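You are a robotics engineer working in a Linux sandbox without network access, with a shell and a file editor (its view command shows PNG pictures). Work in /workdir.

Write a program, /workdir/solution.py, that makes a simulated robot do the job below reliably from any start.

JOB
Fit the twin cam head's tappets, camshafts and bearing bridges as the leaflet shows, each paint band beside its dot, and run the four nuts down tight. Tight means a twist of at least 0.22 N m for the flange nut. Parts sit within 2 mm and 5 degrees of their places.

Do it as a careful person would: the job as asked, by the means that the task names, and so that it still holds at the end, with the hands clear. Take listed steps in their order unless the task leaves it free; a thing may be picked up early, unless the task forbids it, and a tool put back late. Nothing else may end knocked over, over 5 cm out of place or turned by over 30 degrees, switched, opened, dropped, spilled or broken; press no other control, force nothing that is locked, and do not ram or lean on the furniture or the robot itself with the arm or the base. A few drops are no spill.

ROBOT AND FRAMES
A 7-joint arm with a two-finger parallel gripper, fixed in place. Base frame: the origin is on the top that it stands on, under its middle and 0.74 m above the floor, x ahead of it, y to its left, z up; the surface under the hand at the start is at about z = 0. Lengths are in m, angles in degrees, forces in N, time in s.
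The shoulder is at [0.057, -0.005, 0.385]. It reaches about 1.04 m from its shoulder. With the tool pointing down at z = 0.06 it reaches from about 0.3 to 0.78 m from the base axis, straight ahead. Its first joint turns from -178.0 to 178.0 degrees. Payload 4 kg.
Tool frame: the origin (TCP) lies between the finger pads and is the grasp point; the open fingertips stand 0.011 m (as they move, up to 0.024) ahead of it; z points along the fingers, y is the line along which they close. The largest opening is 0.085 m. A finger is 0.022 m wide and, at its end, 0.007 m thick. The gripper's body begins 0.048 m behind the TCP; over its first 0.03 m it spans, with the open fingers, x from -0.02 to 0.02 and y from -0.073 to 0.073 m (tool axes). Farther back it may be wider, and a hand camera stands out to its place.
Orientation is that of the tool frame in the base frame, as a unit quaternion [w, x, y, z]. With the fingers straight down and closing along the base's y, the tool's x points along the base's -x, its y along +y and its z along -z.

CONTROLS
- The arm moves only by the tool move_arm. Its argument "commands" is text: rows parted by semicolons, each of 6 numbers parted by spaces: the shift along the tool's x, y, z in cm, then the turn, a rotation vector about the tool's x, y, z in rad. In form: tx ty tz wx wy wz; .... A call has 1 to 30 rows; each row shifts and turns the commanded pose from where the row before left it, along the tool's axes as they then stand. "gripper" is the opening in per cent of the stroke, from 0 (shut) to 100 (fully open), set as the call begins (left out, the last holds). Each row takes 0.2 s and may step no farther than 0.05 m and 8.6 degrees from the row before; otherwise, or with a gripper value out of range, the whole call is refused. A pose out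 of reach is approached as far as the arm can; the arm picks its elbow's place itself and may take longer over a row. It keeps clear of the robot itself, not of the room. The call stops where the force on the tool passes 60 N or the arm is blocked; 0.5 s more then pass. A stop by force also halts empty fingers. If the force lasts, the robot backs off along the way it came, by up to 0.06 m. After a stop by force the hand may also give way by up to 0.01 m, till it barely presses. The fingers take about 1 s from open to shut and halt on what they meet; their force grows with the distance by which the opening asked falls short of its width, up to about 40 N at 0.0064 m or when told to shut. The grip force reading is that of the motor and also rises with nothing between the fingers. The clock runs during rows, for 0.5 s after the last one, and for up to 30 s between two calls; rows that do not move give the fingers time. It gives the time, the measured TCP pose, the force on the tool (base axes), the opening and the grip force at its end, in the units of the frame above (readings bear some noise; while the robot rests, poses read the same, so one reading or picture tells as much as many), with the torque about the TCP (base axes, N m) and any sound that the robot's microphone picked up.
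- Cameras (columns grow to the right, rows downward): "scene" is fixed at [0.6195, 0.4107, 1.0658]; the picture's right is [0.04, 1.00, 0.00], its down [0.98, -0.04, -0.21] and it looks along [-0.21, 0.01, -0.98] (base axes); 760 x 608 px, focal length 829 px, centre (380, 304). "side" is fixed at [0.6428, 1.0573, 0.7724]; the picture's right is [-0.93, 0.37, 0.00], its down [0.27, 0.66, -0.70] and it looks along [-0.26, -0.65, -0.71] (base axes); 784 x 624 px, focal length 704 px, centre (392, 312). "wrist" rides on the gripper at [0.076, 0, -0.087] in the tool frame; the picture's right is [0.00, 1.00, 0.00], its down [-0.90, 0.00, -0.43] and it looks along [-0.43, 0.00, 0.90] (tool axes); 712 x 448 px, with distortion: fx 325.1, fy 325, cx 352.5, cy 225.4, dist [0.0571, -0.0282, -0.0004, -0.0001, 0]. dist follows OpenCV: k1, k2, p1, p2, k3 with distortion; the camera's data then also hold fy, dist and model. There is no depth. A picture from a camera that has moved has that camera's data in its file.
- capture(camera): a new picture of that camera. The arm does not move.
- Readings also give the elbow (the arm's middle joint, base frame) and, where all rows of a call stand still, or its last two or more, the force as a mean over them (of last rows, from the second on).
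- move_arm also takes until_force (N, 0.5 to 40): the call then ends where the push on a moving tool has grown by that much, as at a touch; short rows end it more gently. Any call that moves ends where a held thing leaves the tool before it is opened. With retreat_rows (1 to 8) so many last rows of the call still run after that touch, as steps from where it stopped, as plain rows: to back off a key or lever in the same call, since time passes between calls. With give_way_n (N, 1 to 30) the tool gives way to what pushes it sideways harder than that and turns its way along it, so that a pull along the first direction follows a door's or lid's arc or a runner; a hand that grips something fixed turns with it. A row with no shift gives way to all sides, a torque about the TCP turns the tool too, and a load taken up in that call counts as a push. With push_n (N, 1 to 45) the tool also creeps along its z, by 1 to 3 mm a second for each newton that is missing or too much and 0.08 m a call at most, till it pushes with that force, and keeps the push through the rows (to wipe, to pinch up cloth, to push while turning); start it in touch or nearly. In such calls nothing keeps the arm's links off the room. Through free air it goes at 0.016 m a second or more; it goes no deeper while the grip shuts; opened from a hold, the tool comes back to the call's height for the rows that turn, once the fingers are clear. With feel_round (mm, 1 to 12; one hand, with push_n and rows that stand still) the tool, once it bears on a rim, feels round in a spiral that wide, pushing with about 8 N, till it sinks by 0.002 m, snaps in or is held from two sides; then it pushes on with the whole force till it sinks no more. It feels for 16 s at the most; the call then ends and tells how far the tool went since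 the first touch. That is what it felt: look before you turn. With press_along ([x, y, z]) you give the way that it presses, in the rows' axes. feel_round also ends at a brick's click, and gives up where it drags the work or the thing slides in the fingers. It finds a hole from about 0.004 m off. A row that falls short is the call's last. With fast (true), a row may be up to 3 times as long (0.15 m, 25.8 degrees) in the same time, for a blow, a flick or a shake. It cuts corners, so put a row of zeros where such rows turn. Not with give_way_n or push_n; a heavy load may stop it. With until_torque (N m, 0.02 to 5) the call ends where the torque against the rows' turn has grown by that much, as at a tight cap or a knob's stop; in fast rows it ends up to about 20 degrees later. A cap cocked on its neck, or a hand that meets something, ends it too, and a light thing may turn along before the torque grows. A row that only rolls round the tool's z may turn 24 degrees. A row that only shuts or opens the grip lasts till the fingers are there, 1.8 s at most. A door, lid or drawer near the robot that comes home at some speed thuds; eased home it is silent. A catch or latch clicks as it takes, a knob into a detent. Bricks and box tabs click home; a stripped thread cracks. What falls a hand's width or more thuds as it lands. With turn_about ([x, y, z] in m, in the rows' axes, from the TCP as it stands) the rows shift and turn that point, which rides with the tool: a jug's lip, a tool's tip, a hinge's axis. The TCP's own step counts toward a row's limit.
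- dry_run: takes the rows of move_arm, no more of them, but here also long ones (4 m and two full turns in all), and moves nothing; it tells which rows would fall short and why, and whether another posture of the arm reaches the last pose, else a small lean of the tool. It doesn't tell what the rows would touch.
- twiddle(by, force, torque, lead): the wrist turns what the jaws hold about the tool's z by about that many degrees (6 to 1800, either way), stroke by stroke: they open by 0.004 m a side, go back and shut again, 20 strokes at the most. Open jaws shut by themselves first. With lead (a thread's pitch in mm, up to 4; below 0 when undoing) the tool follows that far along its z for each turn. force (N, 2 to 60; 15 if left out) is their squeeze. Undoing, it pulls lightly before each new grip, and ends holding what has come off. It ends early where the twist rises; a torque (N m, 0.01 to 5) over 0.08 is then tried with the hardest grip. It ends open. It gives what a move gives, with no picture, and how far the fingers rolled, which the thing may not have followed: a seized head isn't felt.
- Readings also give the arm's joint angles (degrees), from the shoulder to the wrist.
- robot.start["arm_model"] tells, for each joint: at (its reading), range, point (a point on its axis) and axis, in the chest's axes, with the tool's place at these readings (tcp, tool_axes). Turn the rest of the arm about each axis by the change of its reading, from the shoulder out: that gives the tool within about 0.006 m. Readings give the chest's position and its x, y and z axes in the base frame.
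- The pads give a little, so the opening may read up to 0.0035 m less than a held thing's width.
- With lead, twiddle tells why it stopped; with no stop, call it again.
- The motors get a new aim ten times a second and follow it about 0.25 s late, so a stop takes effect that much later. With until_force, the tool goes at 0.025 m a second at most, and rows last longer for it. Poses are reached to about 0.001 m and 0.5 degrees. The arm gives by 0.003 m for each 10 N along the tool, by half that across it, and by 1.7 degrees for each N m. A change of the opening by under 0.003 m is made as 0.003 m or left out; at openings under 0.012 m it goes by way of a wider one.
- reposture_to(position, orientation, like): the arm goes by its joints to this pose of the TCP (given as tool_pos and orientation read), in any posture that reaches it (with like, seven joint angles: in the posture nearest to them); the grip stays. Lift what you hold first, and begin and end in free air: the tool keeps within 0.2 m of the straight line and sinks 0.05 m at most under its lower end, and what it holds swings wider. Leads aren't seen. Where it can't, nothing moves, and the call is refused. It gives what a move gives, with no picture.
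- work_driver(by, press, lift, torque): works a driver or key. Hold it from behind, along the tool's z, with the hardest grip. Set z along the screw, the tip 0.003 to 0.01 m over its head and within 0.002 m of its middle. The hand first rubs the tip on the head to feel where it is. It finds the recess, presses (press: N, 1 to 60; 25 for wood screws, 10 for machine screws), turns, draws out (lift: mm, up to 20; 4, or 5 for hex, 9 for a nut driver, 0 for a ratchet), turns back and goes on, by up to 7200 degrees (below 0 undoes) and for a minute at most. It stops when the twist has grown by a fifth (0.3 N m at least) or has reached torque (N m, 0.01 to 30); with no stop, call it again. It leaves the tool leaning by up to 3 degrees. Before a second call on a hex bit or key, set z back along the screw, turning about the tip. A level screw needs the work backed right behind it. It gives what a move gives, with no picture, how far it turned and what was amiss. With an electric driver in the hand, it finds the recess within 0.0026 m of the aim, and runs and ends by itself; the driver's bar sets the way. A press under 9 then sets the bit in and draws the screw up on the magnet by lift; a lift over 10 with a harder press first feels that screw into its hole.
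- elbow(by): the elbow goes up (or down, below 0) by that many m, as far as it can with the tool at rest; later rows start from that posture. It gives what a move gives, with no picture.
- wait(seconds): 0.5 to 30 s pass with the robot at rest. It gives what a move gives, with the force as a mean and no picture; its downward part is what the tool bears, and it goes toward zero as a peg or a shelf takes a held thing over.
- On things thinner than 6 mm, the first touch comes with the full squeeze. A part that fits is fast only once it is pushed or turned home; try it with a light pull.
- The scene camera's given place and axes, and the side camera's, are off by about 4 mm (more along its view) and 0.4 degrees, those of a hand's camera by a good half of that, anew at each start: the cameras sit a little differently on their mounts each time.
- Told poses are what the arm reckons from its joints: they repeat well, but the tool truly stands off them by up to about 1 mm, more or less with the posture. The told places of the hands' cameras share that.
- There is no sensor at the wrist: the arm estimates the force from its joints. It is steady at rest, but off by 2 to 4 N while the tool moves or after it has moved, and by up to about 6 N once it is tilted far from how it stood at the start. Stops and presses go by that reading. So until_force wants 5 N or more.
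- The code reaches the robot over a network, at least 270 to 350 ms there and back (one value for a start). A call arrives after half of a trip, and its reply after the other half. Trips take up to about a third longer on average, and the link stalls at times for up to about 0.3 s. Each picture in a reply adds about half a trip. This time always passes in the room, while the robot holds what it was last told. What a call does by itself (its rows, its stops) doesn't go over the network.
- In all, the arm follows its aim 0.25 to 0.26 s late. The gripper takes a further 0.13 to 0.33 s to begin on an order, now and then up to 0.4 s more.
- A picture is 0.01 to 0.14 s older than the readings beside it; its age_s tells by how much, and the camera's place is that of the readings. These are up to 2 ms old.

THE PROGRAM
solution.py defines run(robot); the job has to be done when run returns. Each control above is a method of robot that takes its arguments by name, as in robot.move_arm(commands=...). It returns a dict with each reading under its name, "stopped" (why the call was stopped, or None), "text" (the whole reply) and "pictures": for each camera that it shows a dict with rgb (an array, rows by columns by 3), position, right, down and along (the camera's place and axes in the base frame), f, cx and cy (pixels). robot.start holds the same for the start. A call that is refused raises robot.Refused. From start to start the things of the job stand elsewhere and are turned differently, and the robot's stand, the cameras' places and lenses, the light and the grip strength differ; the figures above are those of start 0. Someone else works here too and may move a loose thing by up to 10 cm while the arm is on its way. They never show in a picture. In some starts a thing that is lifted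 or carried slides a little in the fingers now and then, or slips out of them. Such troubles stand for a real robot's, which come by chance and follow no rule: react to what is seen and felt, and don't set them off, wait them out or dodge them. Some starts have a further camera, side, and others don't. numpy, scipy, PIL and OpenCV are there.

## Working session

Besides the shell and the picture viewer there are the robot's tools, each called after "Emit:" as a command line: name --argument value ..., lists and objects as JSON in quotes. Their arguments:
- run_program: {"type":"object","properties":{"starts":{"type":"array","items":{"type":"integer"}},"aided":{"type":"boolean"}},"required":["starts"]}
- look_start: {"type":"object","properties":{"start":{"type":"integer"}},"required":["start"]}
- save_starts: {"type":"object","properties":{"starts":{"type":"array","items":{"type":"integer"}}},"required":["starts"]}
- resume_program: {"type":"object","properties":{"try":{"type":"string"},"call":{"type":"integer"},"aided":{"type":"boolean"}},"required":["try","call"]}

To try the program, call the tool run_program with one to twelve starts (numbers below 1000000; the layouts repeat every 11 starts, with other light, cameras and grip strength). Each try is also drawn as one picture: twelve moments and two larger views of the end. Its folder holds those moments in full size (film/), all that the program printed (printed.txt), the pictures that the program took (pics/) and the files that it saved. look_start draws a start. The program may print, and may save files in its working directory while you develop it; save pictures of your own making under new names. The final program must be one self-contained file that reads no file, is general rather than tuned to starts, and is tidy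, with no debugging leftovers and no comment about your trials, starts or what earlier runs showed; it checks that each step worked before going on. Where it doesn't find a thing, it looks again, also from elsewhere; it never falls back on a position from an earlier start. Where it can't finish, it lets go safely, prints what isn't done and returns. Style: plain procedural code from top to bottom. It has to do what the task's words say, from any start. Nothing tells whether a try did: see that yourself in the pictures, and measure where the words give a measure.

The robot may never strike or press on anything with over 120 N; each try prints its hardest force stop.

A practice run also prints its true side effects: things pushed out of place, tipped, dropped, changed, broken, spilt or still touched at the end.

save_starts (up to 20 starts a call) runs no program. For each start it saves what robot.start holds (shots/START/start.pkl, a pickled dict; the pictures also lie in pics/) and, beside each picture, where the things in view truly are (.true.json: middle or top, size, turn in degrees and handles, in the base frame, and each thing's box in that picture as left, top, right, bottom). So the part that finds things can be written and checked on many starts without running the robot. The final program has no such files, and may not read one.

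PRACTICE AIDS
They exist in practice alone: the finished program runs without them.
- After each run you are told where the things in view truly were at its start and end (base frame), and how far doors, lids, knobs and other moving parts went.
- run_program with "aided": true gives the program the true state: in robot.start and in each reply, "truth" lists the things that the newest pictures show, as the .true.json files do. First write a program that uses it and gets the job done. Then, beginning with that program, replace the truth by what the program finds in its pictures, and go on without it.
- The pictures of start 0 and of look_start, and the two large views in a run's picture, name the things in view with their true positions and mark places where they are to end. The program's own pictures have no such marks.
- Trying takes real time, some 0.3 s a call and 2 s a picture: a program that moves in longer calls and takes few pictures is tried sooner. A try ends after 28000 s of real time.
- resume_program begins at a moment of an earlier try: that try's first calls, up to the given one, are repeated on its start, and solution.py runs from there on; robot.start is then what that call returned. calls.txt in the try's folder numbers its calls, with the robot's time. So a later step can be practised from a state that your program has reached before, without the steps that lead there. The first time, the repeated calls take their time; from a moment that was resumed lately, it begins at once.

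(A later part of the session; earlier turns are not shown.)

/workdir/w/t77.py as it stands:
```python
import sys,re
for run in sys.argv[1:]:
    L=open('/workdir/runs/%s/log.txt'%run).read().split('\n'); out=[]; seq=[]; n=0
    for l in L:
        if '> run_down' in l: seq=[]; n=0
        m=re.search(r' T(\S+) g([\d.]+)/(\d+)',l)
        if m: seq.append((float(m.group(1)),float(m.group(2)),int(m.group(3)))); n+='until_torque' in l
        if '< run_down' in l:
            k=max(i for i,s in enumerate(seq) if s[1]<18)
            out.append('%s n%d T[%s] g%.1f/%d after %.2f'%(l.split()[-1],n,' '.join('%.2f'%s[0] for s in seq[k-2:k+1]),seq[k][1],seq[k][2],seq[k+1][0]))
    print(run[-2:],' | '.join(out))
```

```bash
cd /workdir && cat dev/tail.py; cat dev/x_truth.py; for r in 028_start43 029_start43 030_start43 031_start43; do echo == $r; cat runs/$r/printed.txt | cut -c1-150 | head -70; done
```

```text
# ================================================================ development only
import pickle, time, traceback, warnings, sys
warnings.simplefilter('ignore')
np.set_printoptions(precision=1, suppress=True, linewidth=220)
DEV = SimpleNamespace(t0=time.time(), limit=4500, log=None, n=0, pic=0, clock=0, depth=0, replay=False)
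def log(*a):
    print('  ' * DEV.depth + ' '.join(str(x) for x in a), file=DEV.log, flush=True)
def show(v):
    if isinstance(v, tuple) and len(v) == 2 and isinstance(v[1], np.ndarray) and v[1].shape == (3, 3):
        if -0.999999 < v[1][2, 2] < -0.55:
            y, l = yaw_and_lean(v[1]); return '<%s y%.1f l%s>' % (v[0] * 1000, y / DEG, l / DEG)
        if v[1][2, 2] < 0.9999: return '<%s y%.1f tilt%.0f to%.0f>' % (v[0] * 1000, heading(v[1][:, 0]) / DEG, tilt_of(v[1]) / DEG, heading(v[1][:, 2]) / DEG)
        return '<%s y%.1f>' % (v[0] * 1000, heading(v[1][:, 0]) / DEG)
    if isinstance(v, SimpleNamespace):
        if hasattr(v, 'share'):
            return '{%s %s n%d s%.2f m%.2f d%s %s}' % (v.kind, show(v.pose), v.count, v.share, v.match, v.shift[:3] * 1000, v.shift[3:] / DEG)
        if hasattr(v, 'image'): return 'pic%s' % getattr(v, 'n', '?')
        return '{' + ' '.join('%s=%s' % (k, show(x)) for k, x in vars(v).items()) + '}'
    if isinstance(v, np.ndarray): return str(v * 1000)
    if isinstance(v, (float, np.floating)): return '%.4g' % v
    if isinstance(v, dict): return '..'
    if isinstance(v, list): return '[' + ' '.join(show(x) for x in v[:4]) + ']'
    return str(v)
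class Spy:
    def __init__(self, robot):
        self.robot = robot; self.start = robot.start; self.Refused = robot.Refused
        self.f = open('replies.pkl', 'wb') if not DEV.replay else None
        self.keep('start', {}, robot.start)
    def keep(self, name, kw, r):
        if self.f:
            q = dict(r); q['pictures'] = {k: dict(p, rgb=cv2.imencode('.png', p['rgb'], [cv2.IMWRITE_PNG_COMPRESSION, 1])[1]) for k, p in (r.get('pictures') or {}).items()}
            pickle.dump((name, kw, q), self.f); self.f.flush()
    def __getattr__(self, name):
        def call(**kw):
            if time.time() - DEV.t0 > DEV.limit: raise TimeoutError('development time limit')
            r = getattr(self.robot, name)(**kw); DEV.n += 1
            self.keep(name, kw, r)
            if name == 'dry_run':
                if 'every row is in reach' not in r['text']: log('#%d dry' % DEV.n, r['text'][:90].replace('\n', ' '))
                return r
            if name == 'capture': DEV.pic += 1
            else: DEV.clock = r['clock']; DEV.last = r
            return r
        return call
_follow = follow
def follow(poses, **kw):
    out = _follow(poses, **kw); r = DEV.last
    skip = ('chest', 'elbow', 'orientation', 'joint', 'clock', 'tool_pos', 'wrist_force', 'torque', 'finger_gap', 'gripper_force', 'mean force')
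    log('#%d t%.1f %dr %s e%s F%s T%.2f g%.1f/%.0f j7 %.0f' % (DEV.n, r['clock'], len(poses), show(arm.pose), (arm.pose[0] - poses[-1][0]) * 1000, arm.force, arm.twist, arm.gap * 1000, r['gripper_force'], arm.last_joint / DEG),
        ' '.join('%s=%s' % (k, show(v)) for k, v in kw.items() if k != 'touching'), ' ; '.join(l[:110] for l in r['text'].split('\n') if not l.startswith(skip)))
    return out
_snapshot = snapshot
def snapshot(name='wrist'):
    before = arm.pose
    cam = _snapshot(name); cam.n = DEV.n
    log('#%d pic %s settle%s e%s' % (DEV.n, name, (arm.pose[0] - before[0]) * 1000, (arm.pose[0] - arm.aim[0]) * 1000))
    if not DEV.replay:
        pickle.dump((DEV.n, {k: ([c.n for c in v] if k == 'before' else v) for k, v in vars(world).items()}, {k: v for k, v in vars(arm).items() if k != 'robot'}), DEV.states); DEV.states.flush()
    return cam
_lift = lift_elbow
def lift_elbow():
    n, p, e = DEV.n, arm.pose, arm.elbow; _lift()
    if DEV.n > n: log('#%d elbow' % DEV.n, e * 1000, '->', arm.elbow * 1000, 'tool moved', (arm.pose[0] - p[0]) * 1000, 'j7 %.0f' % (arm.last_joint / DEG), DEV.last['text'][-100:].replace('\n', ' '))
def traced(name, enter=True):
    f = globals()[name]
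    def g(*a, **kw):
        caller = sys._getframe(1).f_code.co_name
        if name == 'fit' and caller in ('<listcomp>', 'parts_in', 'head_in', 'pulled_in'): return f(*a, **kw)
        if enter: log('>', name, *[show(x) for x in a]); DEV.depth += 1
        try: out = f(*a, **kw)
        finally: DEV.depth -= enter
        if name in ('parts_in', 'driver_in') and not out: return out
        log('<', name, caller if name == 'fit' else '', show(out))
        return out
    globals()[name] = g
for _n in TRACE_ENTER: traced(_n)
for _n in TRACE_EXIT: traced(_n, False)
_run = run
def run(robot):
    DEV.log = DEV.log or open('log.txt', 'w'); t0 = time.time()
    if not DEV.replay: DEV.states = open('states.pkl', 'wb')
    try:
        _run(Spy(robot))
    except Exception:
        log(traceback.format_exc()); print(traceback.format_exc()[-600:])
    log('END mount', world.mount[0] * 1000, turn_of(world.mount[1]) / DEG * 10, 'balance', world.balance * 100)
    print('robot time %.0f, calls %d, pics %d, real %.0f' % (DEV.clock, DEV.n, DEV.pic, time.time() - t0))
# practice: let go of parts on the way, then leave the rest to the program
def truth_near(kind, p, r=0.12):
    truth = DEV.truth if hasattr(DEV, 'truth') else []
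    truth = truth['things'] if isinstance(truth, dict) else truth
    name = {'nut': 'flange nut', 'bridge': 'bearing bridge'}.get(kind, kind)
    ts = sorted([t for t in truth if t['name'] == name], key=lambda t: norm(vec(*t['centre']) - p))
    return ' '.join('%s y%.0f tilt%d' % (vec(*t['centre']) * 1000, t['yaw'], t.get('tilt', -1)) for t in ts[:1])
_keep = Spy.keep
def keep(self, name, kw, r):
    if name == 'capture' and 'truth' in r: DEV.truth = r['truth']
    _keep(self, name, kw, r)
Spy.keep = keep
_inspect2 = inspect
def inspect(kind, spot, expected=None):
    ok = _inspect2(kind, spot, expected)
    got = world.loose[-1].pose if ok else None
    log('INSPECT', kind, '#%d' % DEV.n, 'got', ok and '%s tilt%.0f' % (middle_of(kind, got) * 1000, tilt_of(got[1]) / DEG), 'truth', truth_near(kind, spot))
    return ok
== 028_start43
Traceback (most recent call last):
  File "solution.py", line 28, in run
    nut(); mv([(0, 0, 5, 0)]); shut(); roll(28)
    ~~~^^
  File "solution.py", line 18, in nut
    p = np.array(r['tool_pos'])
                 ~^^^^^^^^^^^^
KeyError: 'tool_pos'
== 029_start43
 p [419.8 348.7 136.2] y173.8 F [0.5, -0.2, 1.3] T0.03 g21.1/0 
NUT [0.421, 0.35, 0.108] -157.0 head 175.0 [0.323, 0.407, 0.058] REL 28.0
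 p [421.5 350.8 132.1] y174.8 F [-0.5, -2.5, 2.0] T0.09 g21.1/0 
shut p [421.7 350.4 132.4] y174.8 F [-0.1, -3.7, 1.9] T0.07 g12.7/27 
roll 24 p [422.  349.9 132. ] y151.0 F [0.7, -2.1, 1.6] T0.01 g12.7/27 
 p [422.  350.  131.9] y148.0 F [0.8, -1.2, 1.4] T0.04 g12.7/27 
 p [422.  350.  131.9] y144.9 F [-1.2, -1.7, 1.5] T0.11 g12.7/27 
 p [422.1 350.  131.9] y142.1 F [0.0, -1.7, 0.6] T0.15 g12.7/27 
 p [422.2 350.1 131.9] y139.1 F [-1.3, -4.2, 2.0] T0.10 g13.2/27 
 p [422.1 350.  131.9] y136.0 F [0.0, -3.6, 0.4] T0.23 g13.2/27 
 p [422.  350.  131.9] y133.3 F [0.5, -2.3, 0.8] T0.28 g13.2/27 
 p [421.9 350.2 131.9] y130.3 F [-0.2, -2.5, 1.1] T0.21 g13.7/27 
 p [422.  350.2 131.8] y127.3 F [0.9, -2.7, 1.1] T0.22 g13.9/26 
open p [422.2 350.3 131.8] y126.7 F [1.8, -1.2, 1.4] T0.02 g21.6/0 
NUT [0.421, 0.35, 0.108] 165.0 head 175.0 [0.323, 0.407, 0.058] REL 50.0
roll -38 p [422.2 350.8 131.3] y165.4 F [0.4, -0.7, 1.2] T0.04 g21.6/0 
shut p [422.3 350.7 131.3] y165.2 F [1.4, -1.6, 0.7] T0.05 g14.9/26 
 p [422.1 350.6 131.3] y162.3 F [1.2, -1.3, 0.3] T0.14 g14.9/27 
 p [422.4 350.4 131.3] y159.4 F [0.6, -2.2, 0.7] T0.10 g14.9/27 
 p [422.2 350.4 131.3] y156.3 F [0.6, -1.8, -0.4] T0.09 g14.9/26 
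 p [422.3 350.3 131.3] y153.1 F [-0.4, -2.0, 0.5] T0.05 g14.9/26 
 p [422.2 350.3 131.3] y150.2 F [0.7, -0.5, 0.4] T0.03 g14.4/26 
 p [422.2 350.2 131.3] y147.0 F [-0.3, -1.4, 1.8] T0.00 g14.4/26 
 p [422.5 350.1 131.3] y144.1 F [0.2, 0.2, 1.7] T0.02 g13.9/26 
 p [422.1 350.3 131.3] y141.2 F [1.9, -3.3, 0.5] T0.00 g13.7/27 
 p [421.9 350.4 131.3] y138.1 F [0.1, -1.8, 0.4] T-0.11 g13.2/27 
 p [422.  350.3 131.3] y135.3 F [0.1, -1.2, 0.8] T0.11 g12.7/26 
 p [421.8 350.4 131.3] y132.7 F [0.7, -1.1, 0.8] T0.25 g13.2/27 
 p [421.9 350.2 131.3] y129.5 F [0.7, -1.2, 1.6] T0.29 g13.7/27 
open p [421.8 350.2 131.3] y129.1 F [0.6, -0.4, 0.1] T0.01 g21.6/0 
NUT [0.421, 0.35, 0.108] 165.0 head 175.0 [0.323, 0.407, 0.058] REL 50.0
roll -36 p [422.2 349.9 131.8] y165.1 F [0.3, -0.8, 0.6] T-0.07 g21.6/0 
--- 120 deg/s
shut p [422.2 350.4 131.7] y164.8 F [0.6, -1.2, 0.7] T-0.06 g14.9/27 
 p [422.  350.2 131.5] y140.8 F [-0.2, -2.2, 0.8] T-0.18 g13.7/26 
open p [422.1 350.2 131.5] y141.0 F [-0.4, -1.6, 0.9] T-0.06 g21.6/0 
NUT [0.421, 0.35, 0.108] 165.0 head 175.0 [0.323, 0.407, 0.058] REL 50.0
roll -24 p [421.9 349.9 131.7] y164.9 F [0.9, -0.8, -0.5] T-0.08 g21.6/0 
shut p [422.6 350.4 131.6] y164.9 F [0.7, -2.2, 0.8] T-0.08 g14.9/27 
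 p [421.5 350.9 131.5] y140.8 F [-0.7, -0.4, 0.7] T-0.14 g13.7/26 
open p [422.3 350.5 131.5] y141.2 F [0.6, -0.7, 0.1] T0.02 g21.6/0 
NUT [0.421, 0.35, 0.108] 165.0 head 175.0 [0.323, 0.407, 0.058] REL 50.0
roll -24 p [422.  350.3 131.5] y165.1 F [0.7, -0.9, 0.4] T-0.04 g21.6/0 
--- fast
shut p [422.  350.7 131.8] y164.9 F [0.9, -0.9, -0.1] T-0.02 g14.9/27 
row 1 steps farther than a row can; nothing moved
 p [421.6 350.6 131.8] y115.4 F [-0.4, -0.6, 1.1] T0.12 g14.9/27 
open p [421.7 350.6 131.8] y114.9 F [-0.4, -0.3, 1.0] T0.03 g21.6/0 
NUT [0.421, 0.35, 0.108] 165.0 head 175.0 [0.323, 0.407, 0.058] REL 50.0
roll -50 p [422.2 350.8 131.9] y165.4 F [0.2, -1.5, 0.4] T0.00 g21.6/0 
shut p [422.1 350.6 131.8] y165.2 F [0.2, -1.2, 0.8] T-0.01 g14.9/27 
row 1 steps farther than a row can; nothing moved
 p [421.7 350.7 131.6] y115.1 F [-2.8, -1.9, 1.8] T0.12 g14.9/27 
open p [422.2 351.  131.8] y115.2 F [-0.8, -1.6, 0.9] T-0.02 g21.6/0 
NUT [0.421, 0.35, 0.108] 165.0 head 175.0 [0.323, 0.407, 0.058] REL 50.0
roll -50 p [421.9 350.5 131.8] y165.3 F [0.0, -0.9, -0.4] T0.06 g21.6/0 
shut p [421.8 350.8 131.6] y165.1 F [0.8, 0.0, 0.1] T0.05 g14.9/27 
row 1 steps farther than a row can; nothing moved
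 p [421.7 350.3 131.6] y115.0 F [-0.4, -0.4, -0.9] T0.12 g14.9/27 
open p [421.6 350.2 131.5] y115.0 F [0.4, -1.1, -1.0] T-0.05 g21.6/0 
NUT [0.421, 0.35, 0.108] 165.0 head 175.0 [0.323, 0.407, 0.058] REL 50.0
roll -50 p [422.3 350.  131.5] y165.1 F [0.5, -0.8, 0.2] T0.06 g21.6/0 
--- press
shut p [422.2 350.5 131.7] y164.9 F [0.8, -0.5, 0.7] T0.07 g14.9/27 
 p [422.8 350.9 130.3] y164.9 F [-1.9, -4.0, 14.1] T0.04 g14.9/27 
 p [423.6 350.7 128.8] y147.0 F [-0.8, -4.6, 15.7] T-0.09 g14.4/27 
open p [423.5 350.7 128.7] y146.9 F [0.4, -1.3, 0.0] T-0.03 g21.1/0 
 p [424. 351. 128.] y146.8 F [1.6, -2.3, 7.1] T-0.02 g21.1/0 
NUT [0.422, 0.351, 0.108] 165.0 head 175.0 [0.324, 0.408, 0.058] REL 50.0
roll -18 p [425.5 351.7 127.9] y164.9 F [3.4, -1.7, 6.1] T0.01 g21.6/1 
== 030_start43
 p [419.8 348.7 136.2] y173.8 F [0.5, -0.2, 1.3] T0.03 g21.1/0 
NUT [0.421, 0.35, 0.108] -157.0 head 175.0 [0.323, 0.407, 0.058] REL 28.0
 p [421.5 350.8 132.1] y174.8 F [-0.4, -2.4, 1.9] T0.08 g21.1/0 
shut p [421.7 350.4 132.4] y174.8 F [-0.1, -3.3, 1.8] T0.07 g12.7/27 
roll 24 p [422. 350. 132.] y150.9 F [-0.3, -2.3, 1.3] T0.06 g12.7/27 
 p [422.1 350.1 131.9] y148.0 F [0.1, -2.1, 1.9] T0.06 g12.7/27 
 p [422.1 350.1 131.9] y144.9 F [-1.5, -1.4, 1.6] T0.16 g12.7/27 
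 p [422.  350.  131.9] y142.2 F [0.4, -0.7, 0.1] T0.21 g12.7/27 
 p [422.  350.  131.9] y139.0 F [1.1, -0.7, 0.8] T0.17 g12.7/27 
 p [422.  350.  131.8] y136.0 F [0.6, -3.2, 1.1] T0.24 g13.2/27 
 p [422.1 350.  131.8] y133.3 F [-0.3, -3.0, 1.0] T0.16 g13.2/27 
 p [421.9 350.1 131.8] y130.2 F [0.3, -1.8, 1.0] T0.18 g13.7/27 
 p [422.  350.  131.8] y127.4 F [1.4, -2.2, 1.6] T0.21 g13.9/26 
open p [422.5 350.5 131.8] y126.8 F [1.5, -2.0, 1.3] T0.00 g21.6/0 
NUT [0.421, 0.35, 0.108] 165.0 head 175.0 [0.323, 0.407, 0.058] REL 50.0
roll -8 p [422.  350.9 132.3] y135.0 F [1.5, -1.6, 0.3] T0.05 g21.6/0 
--- 120 deg/s
shut p [421.7 350.6 132. ] y135.0 F [0.7, -2.3, 1.2] T0.02 g12.7/26 
 p [421.5 350.7 131.9] y111.2 F [-0.4, -2.7, 1.1] T0.10 g14.9/28 
open p [421.9 350.4 131.9] y111.1 F [0.3, -1.8, 1.0] T0.06 g21.6/0 
NUT [0.421, 0.35, 0.108] 165.0 head 175.0 [0.323, 0.407, 0.058] REL 50.0
roll -24 p [422.4 350.7 132. ] y135.1 F [0.7, -0.3, 0.7] T-0.04 g21.6/0 
shut p [422.2 350.1 131.6] y135.0 F [0.0, -0.6, 0.5] T-0.01 g12.7/27 
 p [421.8 350.  131.5] y111.3 F [0.4, -1.2, 0.8] T-0.08 g14.9/27 
open p [422.6 350.9 131.7] y110.9 F [-0.1, -0.7, 0.5] T-0.07 g21.6/0 
NUT [0.421, 0.35, 0.108] 165.0 head 175.0 [0.323, 0.407, 0.058] REL 50.0
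roll -24 p [422.8 350.8 132. ] y135.5 F [-0.9, -2.1, -0.1] T0.03 g21.6/0 
--- fast
shut p [422.3 350.3 131.9] y135.2 F [-1.1, -1.9, -0.2] T-0.05 g12.7/27 
 p [421.6 350.9 132.1] y60.3 F [-2.1, -0.5, 0.9] T0.07 g14.4/27 
open p [422.1 350.7 132. ] y60.3 F [-0.3, -1.4, 0.3] T-0.10 g21.1/0 
NUT [0.421, 0.35, 0.108] 164.0 head 175.0 [0.323, 0.407, 0.058] REL 49.0
roll -14 p [422.6 350.1 131.8] y73.7 F [-0.2, -1.3, 0.3] T-0.07 g21.1/0 
shut p [421.6 351.  131.7] y74.0 F [-0.8, -1.1, 2.1] T-0.05 g12.7/26 
 p [422.1 350.6 132.2] y-1.1 F [-1.3, -1.2, 0.4] T-0.06 g14.4/26 
open p [422.2 350.6 132.2] y-1.0 F [-0.5, -1.7, 0.1] T-0.10 g21.1/0 
NUT [0.421, 0.35, 0.108] 164.0 head 175.0 [0.323, 0.407, 0.058] REL 49.0
roll -15 p [422.  350.5 131.2] y13.9 F [0.1, -1.8, 1.6] T-0.04 g21.1/0 
shut p [421.8 350.9 131.4] y13.9 F [0.1, -1.3, 1.5] T0.01 g12.7/27 
 p [421.7 350.6 132.4] y-61.1 F [-2.1, -3.5, 0.8] T0.08 g14.4/27 
open p [421.7 350.6 131. ] y-61.0 F [1.3, -0.5, 1.0] T0.01 g21.1/0 
NUT [0.422, 0.351, 0.108] 164.0 head 175.0 [0.323, 0.407, 0.058] REL 49.0
roll -15 p [422.  350.7 132.2] y-46.2 F [0.6, -2.0, -0.4] T-0.07 g21.1/0 
--- press
shut p [422.2 350.5 131.7] y-46.2 F [1.1, -2.5, 0.4] T-0.02 g12.7/26 
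 p [422.7 351.  129.9] y-46.1 F [-1.0, -2.6, 14.9] T0.02 g12.7/27 
 p [422.8 351.  128.9] y-51.4 F [-1.7, -4.4, 14.8] T0.20 g13.7/26 
 p [423.  350.8 128.7] y-57.5 F [-1.0, -2.6, 11.9] T0.07 g13.9/27 
 p [423.1 350.8 128.6] y-63.8 F [-1.5, -2.6, 12.5] T0.05 g14.4/27 
open p [423.  350.8 128.6] y-63.8 F [-1.0, -1.3, 0.2] T-0.06 g21.6/0 
 p [422.4 350.2 129.6] y-63.8 F [-0.4, -1.3, -0.2] T-0.08 g21.6/0 
level p [422.1 350.3 130.7] y-63.8 F [0.3, -0.6, -0.3] T-0.07 g21.6/0 
level p [422.2 350.4 131.8] y-63.8 F [0.4, -0.8, -1.2] T-0.09 g21.6/0 
NUT [0.422, 0.352, 0.108] 163.0 head 175.0 [0.324, 0.408, 0.058] REL 48.0
roll -17 p [422.4 350.2 132.1] y-47.2 F [0.5, -0.7, 0.4] T0.01 g21.6/0 
shut p [423.  351.2 132.1] y-47.2 F [1.5, 0.5, 0.1] T0.06 g13.2/26 
 p [423.6 351.5 128.6] y-47.1 F [-2.6, -4.1, 27.3] T0.14 g13.2/26 
 p [424.  351.2 128.5] y-53.0 F [-4.2, -4.6, 29.4] T0.20 g13.7/27 
 p [424.1 351.3 128.5] y-58.8 F [-2.6, -3.2, 29.5] T0.13 g13.9/27 
 p [424.2 351.  128.4] y-65.0 F [-3.8, -6.2, 28.3] T0.14 g14.4/27 
open p [424.3 351.  128.5] y-64.9 F [0.4, -1.0, 0.9] T-0.03 g21.6/0 
 p [424.4 351.4 127.6] y-65.3 F [1.5, -0.9, 10.2] T0.07 g22.3/1 
level p [424.1 351.3 127.8] y-65.3 F [2.7, -0.4, 4.4] T0.02 g22.1/1 
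level p [421.7 350.5 128. ] y-65.3 F [0.9, -1.0, 0.4] T0.04 g21.6/0 
NUT [0.423, 0.353, 0.108] 162.0 head 175.0 [0.325, 0.409, 0.058] REL 47.0
roll -17 p [422.  350.5 128. ] y-47.9 F [1.7, -1.4, 0.4] T0.08 g21.6/0 
shut p [424.  352.4 129.4] y-47.8 F [4.1, 0.2, -0.3] T0.10 g12.7/27 
 p [424.6 352.7 128.6] y-47.8 F [-6.6, -5.8, 43.8] T0.08 g13.2/27 
 p [425.  352.3 128.5] y-53.5 F [-6.1, -5.3, 38.6] T0.16 g13.7/27 
 p [425.1 352.2 128.5] y-59.7 F [-6.4, -7.9, 41.4] T0.24 g13.9/27 
== 031_start43
 p [419.8 348.7 136.2] y173.8 F [0.5, -0.2, 1.3] T0.03 g21.1/0 
NUT [0.421, 0.35, 0.108] -157.0 head 175.0 [0.323, 0.407, 0.058] REL 28.0
 p [421.5 350.8 132.1] y174.8 F [-0.5, -2.5, 2.0] T0.09 g21.1/0 
shut p [421.7 350.4 132.4] y174.8 F [-0.1, -3.7, 1.9] T0.07 g12.7/27 
roll 24 p [422.  349.9 132. ] y151.0 F [0.7, -2.1, 1.6] T0.01 g12.7/27 
 p [422.  350.  131.9] y148.0 F [0.8, -1.2, 1.4] T0.04 g12.7/27 
 p [422.  350.  131.9] y144.9 F [-1.2, -1.7, 1.5] T0.11 g12.7/27 
 p [422.1 350.  131.9] y142.1 F [0.0, -1.7, 0.6] T0.15 g12.7/27 
 p [422.2 350.1 131.9] y139.1 F [-1.3, -4.2, 2.0] T0.10 g13.2/27 
 p [422.1 350.  131.9] y136.0 F [0.0, -3.6, 0.4] T0.23 g13.2/27 
 p [422.  350.  131.9] y133.3 F [0.5, -2.3, 0.8] T0.28 g13.2/27 
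 p [421.9 350.2 131.9] y130.3 F [-0.2, -2.5, 1.1] T0.21 g13.7/27 
 p [422.  350.2 131.8] y127.3 F [0.9, -2.7, 1.1] T0.22 g13.9/26 
open p [422.2 350.3 131.8] y126.7 F [1.8, -1.2, 1.4] T0.02 g21.6/0 
NUT [0.421, 0.35, 0.108] 165.0 head 175.0 [0.323, 0.407, 0.058] REL 50.0
roll -8 p [421.7 350.7 132. ] y135.3 F [0.8, -1.9, 0.3] T0.08 g21.6/0 
--- press 10
shut p [421.7 350.6 132.2] y135.2 F [0.4, -2.1, 1.2] T0.09 g12.7/27 
 p [422.3 351.7 129.3] y135.2 F [-2.2, -4.2, 13.5] T0.11 g12.7/27 
 p [422.5 351.8 129. ] y132.8 F [-3.2, -4.1, 15.3] T0.18 g13.2/27 
 p [422.7 351.9 128.9] y130.7 F [-0.7, -3.0, 13.3] T0.20 g13.7/26 
 p [422.8 352.  128.9] y128.0 F [-0.6, -1.9, 11.7] T0.19 g13.7/26 
 p [422.9 351.8 129. ] y125.5 F [1.1, -2.0, 12.9] T0.16 g13.9/26 
 p [423.  351.7 128.9] y122.9 F [-1.1, -3.7, 13.6] T0.21 g13.9/26 
 p [423.  351.7 129. ] y122.8 F [3.8, 1.9, 1.4] T0.13 g13.9/26 
open p [421.5 350.5 130.1] y122.8 F [1.9, 0.0, 1.5] T-0.01 g21.1/0 
 p [421.9 350.5 132. ] y122.8 F [1.6, -0.7, 0.2] T-0.04 g21.1/0 
NUT [0.423, 0.352, 0.108] 164.0 head 175.0 [0.324, 0.408, 0.058] REL 49.0
roll -11 p [422.2 350.  132. ] y134.1 F [0.6, -1.2, 0.5] T-0.08 g21.1/0 
--- press 13
shut p [423.6 351.8 132. ] y133.9 F [3.2, 0.0, 0.0] T-0.05 g12.7/27 
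 p [423.6 351.8 128.9] y134.0 F [0.0, -3.6, 20.3] T0.07 g12.7/27 
 p [423.6 351.7 128.9] y131.9 F [-1.0, -2.9, 17.1] T0.11 g13.2/27 
 p [423.7 351.9 128.8] y129.3 F [-0.9, -2.7, 17.0] T0.12 g13.7/27 
 p [423.7 352.  128.8] y126.6 F [-0.2, -3.3, 18.6] T0.13 g13.7/26 
 p [423.7 352.1 128.8] y124.5 F [-1.1, -2.4, 16.3] T0.16 g13.9/27 
 p [423.9 352.1 128.7] y121.7 F [-1.7, -3.5, 18.7] T0.10 g13.9/27 
 p [423.8 352.1 128.8] y121.4 F [4.1, 1.6, 0.1] T0.04 g13.9/27 
open p [423.8 352.  128.7] y121.6 F [0.9, -1.5, 0.5] T-0.06 g21.1/0 
 p [422.1 350.4 132.3] y121.1 F [1.7, -0.3, 0.5] T-0.10 g21.1/0 
NUT [0.423, 0.353, 0.108] 163.0 head 175.0 [0.325, 0.409, 0.058] REL 48.0
roll -12 p [421.8 350.9 132.4] y133.2 F [1.4, -0.7, 0.1] T0.02 g21.1/0 
--- press 15
shut p [423.9 352.3 132.4] y133.1 F [3.9, 0.9, -0.6] T0.04 g12.7/26 
 p [424.1 352.4 129. ] y133.2 F [-1.6, -4.1, 21.6] T0.01 g12.7/27 
 p [424.2 352.4 129. ] y131.2 F [-1.7, -1.8, 20.7] T0.18 g13.2/26 
 p [424.4 352.3 128.9] y128.7 F [-2.2, -5.2, 23.4] T0.12 g13.7/27 
 p [424.5 352.4 128.8] y126.3 F [-1.5, -3.4, 26.3] T0.14 g13.7/27 
 p [424.6 352.5 128.8] y123.9 F [-1.6, -3.0, 20.6] T0.14 g13.9/27 
 p [424.6 352.8 128.8] y121.2 F [0.3, -2.6, 20.1] T0.04 g13.9/27 
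 p [424.6 352.8 128.9] y121.1 F [4.7, 3.7, 0.6] T0.12 g13.9/27 
open p [424.6 352.8 128.9] y121.2 F [0.7, -0.6, 0.6] T0.01 g21.1/0 
 p [422.  350.6 131.5] y120.7 F [2.1, -0.9, 0.4] T-0.04 g21.1/0 
NUT [0.424, 0.354, 0.108] 162.0 head 175.0 [0.325, 0.41, 0.058] REL 47.0
roll -11 p [422.2 350.8 131.7] y132.2 F [0.7, -2.0, 0.4] T-0.10 g21.1/0 
 p [422.2 350.9 162.5] y132.0 F [0.1, -1.0, -1.1] T-0.07 g21.1/0 
```

```bash
cd /workdir && python3 w/t77.py 026_start{42,43,44,45,46,47,48,49,50,51,52,53}; cat runs/027_start45/printed.txt | cut -c1-200 | head -30; sed -n 316,417p src/p2.py
```

```text
42 True n9 T[0.43 0.35 0.31] g14.1/33 after 0.07 | True n10 T[0.40 0.50 0.30] g14.1/33 after 0.09 | True n8 T[0.23 0.39 0.38] g14.1/33 after 0.13 | True n9 T[0.38 0.37 0.33] g14.1/33 after 0.11
43 True n8 T[0.05 0.24 0.20] g13.9/27 after -0.03 | True n8 T[0.22 0.37 0.26] g13.9/27 after 0.08 | True n8 T[0.21 0.23 0.22] g13.9/27 after 0.03 | True n8 T[0.22 0.25 0.24] g13.9/27 after 0.11
44 True n8 T[0.19 0.24 0.20] g14.0/34 after -0.03 | True n8 T[0.12 0.28 0.25] g14.0/35 after -0.01 | True n8 T[0.23 0.26 0.06] g14.0/35 after -0.18 | True n8 T[0.08 0.10 0.31] g14.0/35 after 0.11
45 True n13 T[0.21 0.28 0.26] g14.0/36 after 0.00 | True n13 T[0.32 0.32 0.30] g14.0/36 after 0.00 | True n13 T[0.16 0.43 0.33] g14.0/36 after 0.06 | True n13 T[0.36 0.44 0.28] g14.0/36 after 0.06
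46 True n8 T[0.16 0.23 0.26] g14.0/34 after -0.03 | True n9 T[0.39 0.40 0.48] g14.0/34 after 0.21 | True n8 T[0.39 0.47 0.38] g14.0/33 after 0.09 | True n8 T[0.37 0.40 0.34] g14.0/34 after 0.09
47 True n8 T[-0.12 0.05 0.23] g14.0/34 after 0.00 | True n9 T[0.02 0.03 0.06] g14.0/34 after -0.20 | True n8 T[-0.03 0.16 -0.07] g14.0/34 after -0.27 | True n8 T[-0.08 0.30 0.01] g14.0/34 after -0.20
48 True n9 T[0.31 0.29 0.20] g14.0/28 after 0.01 | True n10 T[0.14 0.13 0.16] g14.0/28 after -0.03 | True n9 T[0.20 0.27 0.04] g14.0/28 after -0.01 | True n8 T[0.07 0.34 0.31] g14.0/27 after 0.10
49 True n8 T[0.28 0.31 0.17] g13.9/27 after 0.01 | True n8 T[0.14 0.37 0.36] g13.9/27 after 0.13 | True n8 T[0.09 0.14 0.33] g13.9/27 after 0.11 | True n8 T[0.24 0.41 0.31] g13.9/27 after 0.14
50 True n8 T[-0.04 -0.04 0.00] g14.0/30 after -0.13 | True n8 T[-0.02 -0.08 0.03] g14.0/30 after 0.00 | True n8 T[0.09 0.20 0.16] g14.0/30 after -0.12 | True n9 T[0.11 0.10 0.09] g14.0/30 after -0.14
51 True n8 T[0.07 0.12 0.32] g13.9/42 after -0.04 | True n8 T[0.32 0.30 0.24] g13.9/41 after -0.07 | True n8 T[0.13 0.32 0.20] g13.9/41 after -0.06 | True n8 T[0.33 0.40 0.36] g13.9/41 after -0.02
52 True n8 T[0.26 0.41 0.36] g14.0/34 after 0.17 | True n9 T[0.35 0.40 0.28] g14.0/34 after 0.02 | True n8 T[0.18 0.19 0.23] g14.0/34 after -0.03 | True n9 T[0.26 0.29 0.20] g14.0/34 after 0.04
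53 True n8 T[-0.10 0.28 0.32] g13.9/37 after 0.06 | True n9 T[0.07 0.33 0.33] g13.9/36 after -0.04 | True n8 T[0.23 0.38 0.11] g13.9/37 after -0.05 | True n8 T[0.06 0.13 0.25] g13.9/37 after -0.05
[0.3887, 0.4116, 0.2464] [0.001, 0.496, 0.868, 0.0] [64.2, 38.5, 21.7, 84.0, 164.7, -60.3, -98.6] 436.5
clock: 448.8
tool_pos: [0.3886, 0.4115, 0.2459]
orientation: [0.001, 0.496, 0.868, -0.002]
wrist_force: [1.1, -0.3, 0.2]
torque: [0.07, 0.25, -0.09]
finger_gap: 0.0
gripper_force: 25.2
joint angles: [64.9, 38.9, 23.2, 83.8, -16.3, 60.8, 82.2]
elbow: [0.1781, 0.238, 0.711]
chest position: [-0.0001, -0.0002, 0.3847]
chest axes: [[1.0, 0.0, 0.0], [0.0, 1.0, 0.0], [0.0, 0.0, 1.0]]
    """Least squares with Tukey's weights; prior and offset hold the unknowns near their first guess."""
    matrix, misses = matrix[np.isfinite(misses)], misses[np.isfinite(misses)]
    step = np.zeros(len(prior))
    for width in limit * vec(3, 2, 1.4, 1, 1):
        weights = np.maximum(1 - ((misses - matrix @ step) / width) ** 2, 0) ** 2
        normal = matrix.T @ (matrix * weights[:, None]) + np.diag(prior ** -2.0)
        step = np.linalg.solve(normal, matrix.T @ (weights * misses) - offset / prior ** 2)
    return step, np.linalg.inv(normal)


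def freedom(x=0.0, y=0.0, z=0.0, roll=0.0, pitch=0.0, yaw=0.0):
    return np.maximum(vec(x, y, z, roll, pitch, yaw), 1e-7)


FLAT = freedom(x=0.01, y=0.01, yaw=0.1)


def fit(kind, pose, cams, free=FLAT, spans=(0.004, 0.002, 0.0012), frame=None, whole=False):
    """Pull a thing's outline onto the edges in the pictures, as far as free allows along frame's axes."""
    frame = pose[1] if frame is None else frame
    total = np.zeros(6)
    for span in spans:
        found = [find_edges(cam, outline_of(kind, pose, cam, whole), span) for cam in cams]
        points, misses, levers = (np.concatenate(column) for column in zip(*found))
        matrix = np.c_[levers @ frame, np.cross(points - pose[0], levers) @ frame]
        step, spread = robust_solve(matrix, misses, max(600 * span, 1.2), free, total)
        pose = pose[0] + frame @ step[:3], turned(frame @ step[3:]) @ pose[1]
        total += step
    agree = np.abs(np.nan_to_num(misses, nan=9) - matrix @ step) < 1.0
    return SimpleNamespace(kind=kind, pose=pose, shift=total, spread=np.sqrt(np.diag(spread)), count=agree.sum(),
                           share=agree.sum() / max(len(agree), 1), match=edge_match(kind, pose, cams[-1]), stray=False)


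def calibrate(head, cams):
    """Refine the hand camera's mounting and the head's pose together, from views turned differently."""
    prior = np.r_[0.01, 0.01, 0.1, 0.003, 0.003, 0.007, [0.4 * DEG] * 3]
    total = np.zeros(9)
    for span in (0.007, 0.005, 0.003, 0.002, 0.0015, 0.0012):
        rows, misses = [], []
        for cam in cams:
            points, miss, levers = find_edges(cam, outline_of('head', head, cam), span)
            eye, axes = eye_of(cam)
            rows.append(np.c_[levers[:, :2], np.cross(points - head[0], levers)[:, 2],
                              -levers @ axes, -np.cross(points - eye, levers) @ axes])
            misses.append(miss)
        step, _ = robust_solve(np.vstack(rows), np.concatenate(misses), max(900 * span, 1.2), prior, total)
        head = head[0] + vec(*step[:2], 0), head[1] @ spin(step[2])
        world.mount = compose(world.mount, (step[3:6], turned(step[6:])))
        total += step
    return head


def plan_view(cam, centre, half, cell):
    """The picture as it would look from straight above the level of centre, and each cell's place."""
    steps = np.arange(-half, half, cell)
    places = centre + np.stack(np.meshgrid(steps, steps, [0.0]), -1)[:, :, 0]
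    return colours(cam, places), places


def peaks(score, least, apart, most):
    """Indices of the highest local maxima of a score map."""
    score = np.nan_to_num(score).astype(np.float32)
    size = 2 * int(apart) + 1
    rows, columns = np.nonzero((score >= cv2.dilate(score, np.ones((size, size), np.uint8))) & (score > least))
    order = np.argsort(-score[rows, columns])[:most]
    return list(zip(rows[order], columns[order]))


def paint_spots(flat, places, colour, radius, least, most=10):
    """The middles of patches of this colour and size that stand out from what is around them."""
    cell = places[0, 1, 0] - places[0, 0, 0]
    amount = np.nan_to_num(tinge(flat, colour)).astype(np.float32)
    score = cv2.GaussianBlur(amount, None, 0.55 * radius / cell) - cv2.GaussianBlur(amount, None, 1.6 * radius / cell)
    return [places[index] for index in peaks(score, least, radius / cell, most)]


def edge_field(image):
    """Each pixel's direction of change as a complex number of twice its angle, of size 1 at a clear edge."""
    smooth = cv2.GaussianBlur(image, None, 0.8)
    slope = (cv2.Sobel(smooth, -1, 1, 0) + 1j * cv2.Sobel(smooth, -1, 0, 1)) / 8
    return ((slope ** 2).sum(2) / ((np.abs(slope) ** 2).sum(2) + 3.0 ** 2)).astype(np.complex64)


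def round_spots(flat, places, radius, least, most):
    """The middles of circles of this radius, from the directions of the edges around them."""
    cell = places[0, 1, 0] - places[0, 0, 0]
    field = np.nan_to_num(edge_field(flat))
    steps = np.arange(-int(radius / cell) - 3, int(radius / cell) + 4)
    grid = steps + 1j * steps[:, None]
    ring = np.exp(-0.5 * ((np.abs(grid) - radius / cell) / 0.7) ** 2)
    kernel = ring * np.exp(2j * np.angle(grid)) / ring.sum()
    score = sum(cv2.filter2D(side(field).astype(np.float32), -1, side(kernel)) for side in (np.real, np.imag))
    return [places[index] for index in peaks(score, least, radius / cell / 2, most)]


def edge_match(kind, pose, cam, width=0.0009):
    """How well the picture's colour steps line up with the outline at this pose, from 0 to 1."""
    points, normals, tangents, _ = np.moveaxis(outline_of(kind, pose, cam), 1, 0)
    a, b, c, d = colours(cam, points + width * np.stack([normals, -normals, tangents, -tangents]))
    across, along = norm(a - b), norm(c - d)
    scores = np.maximum(across - along, 0) / (across + 15)
    return np.nansum(scores) / max(np.isfinite(scores).sum(), 24)
```

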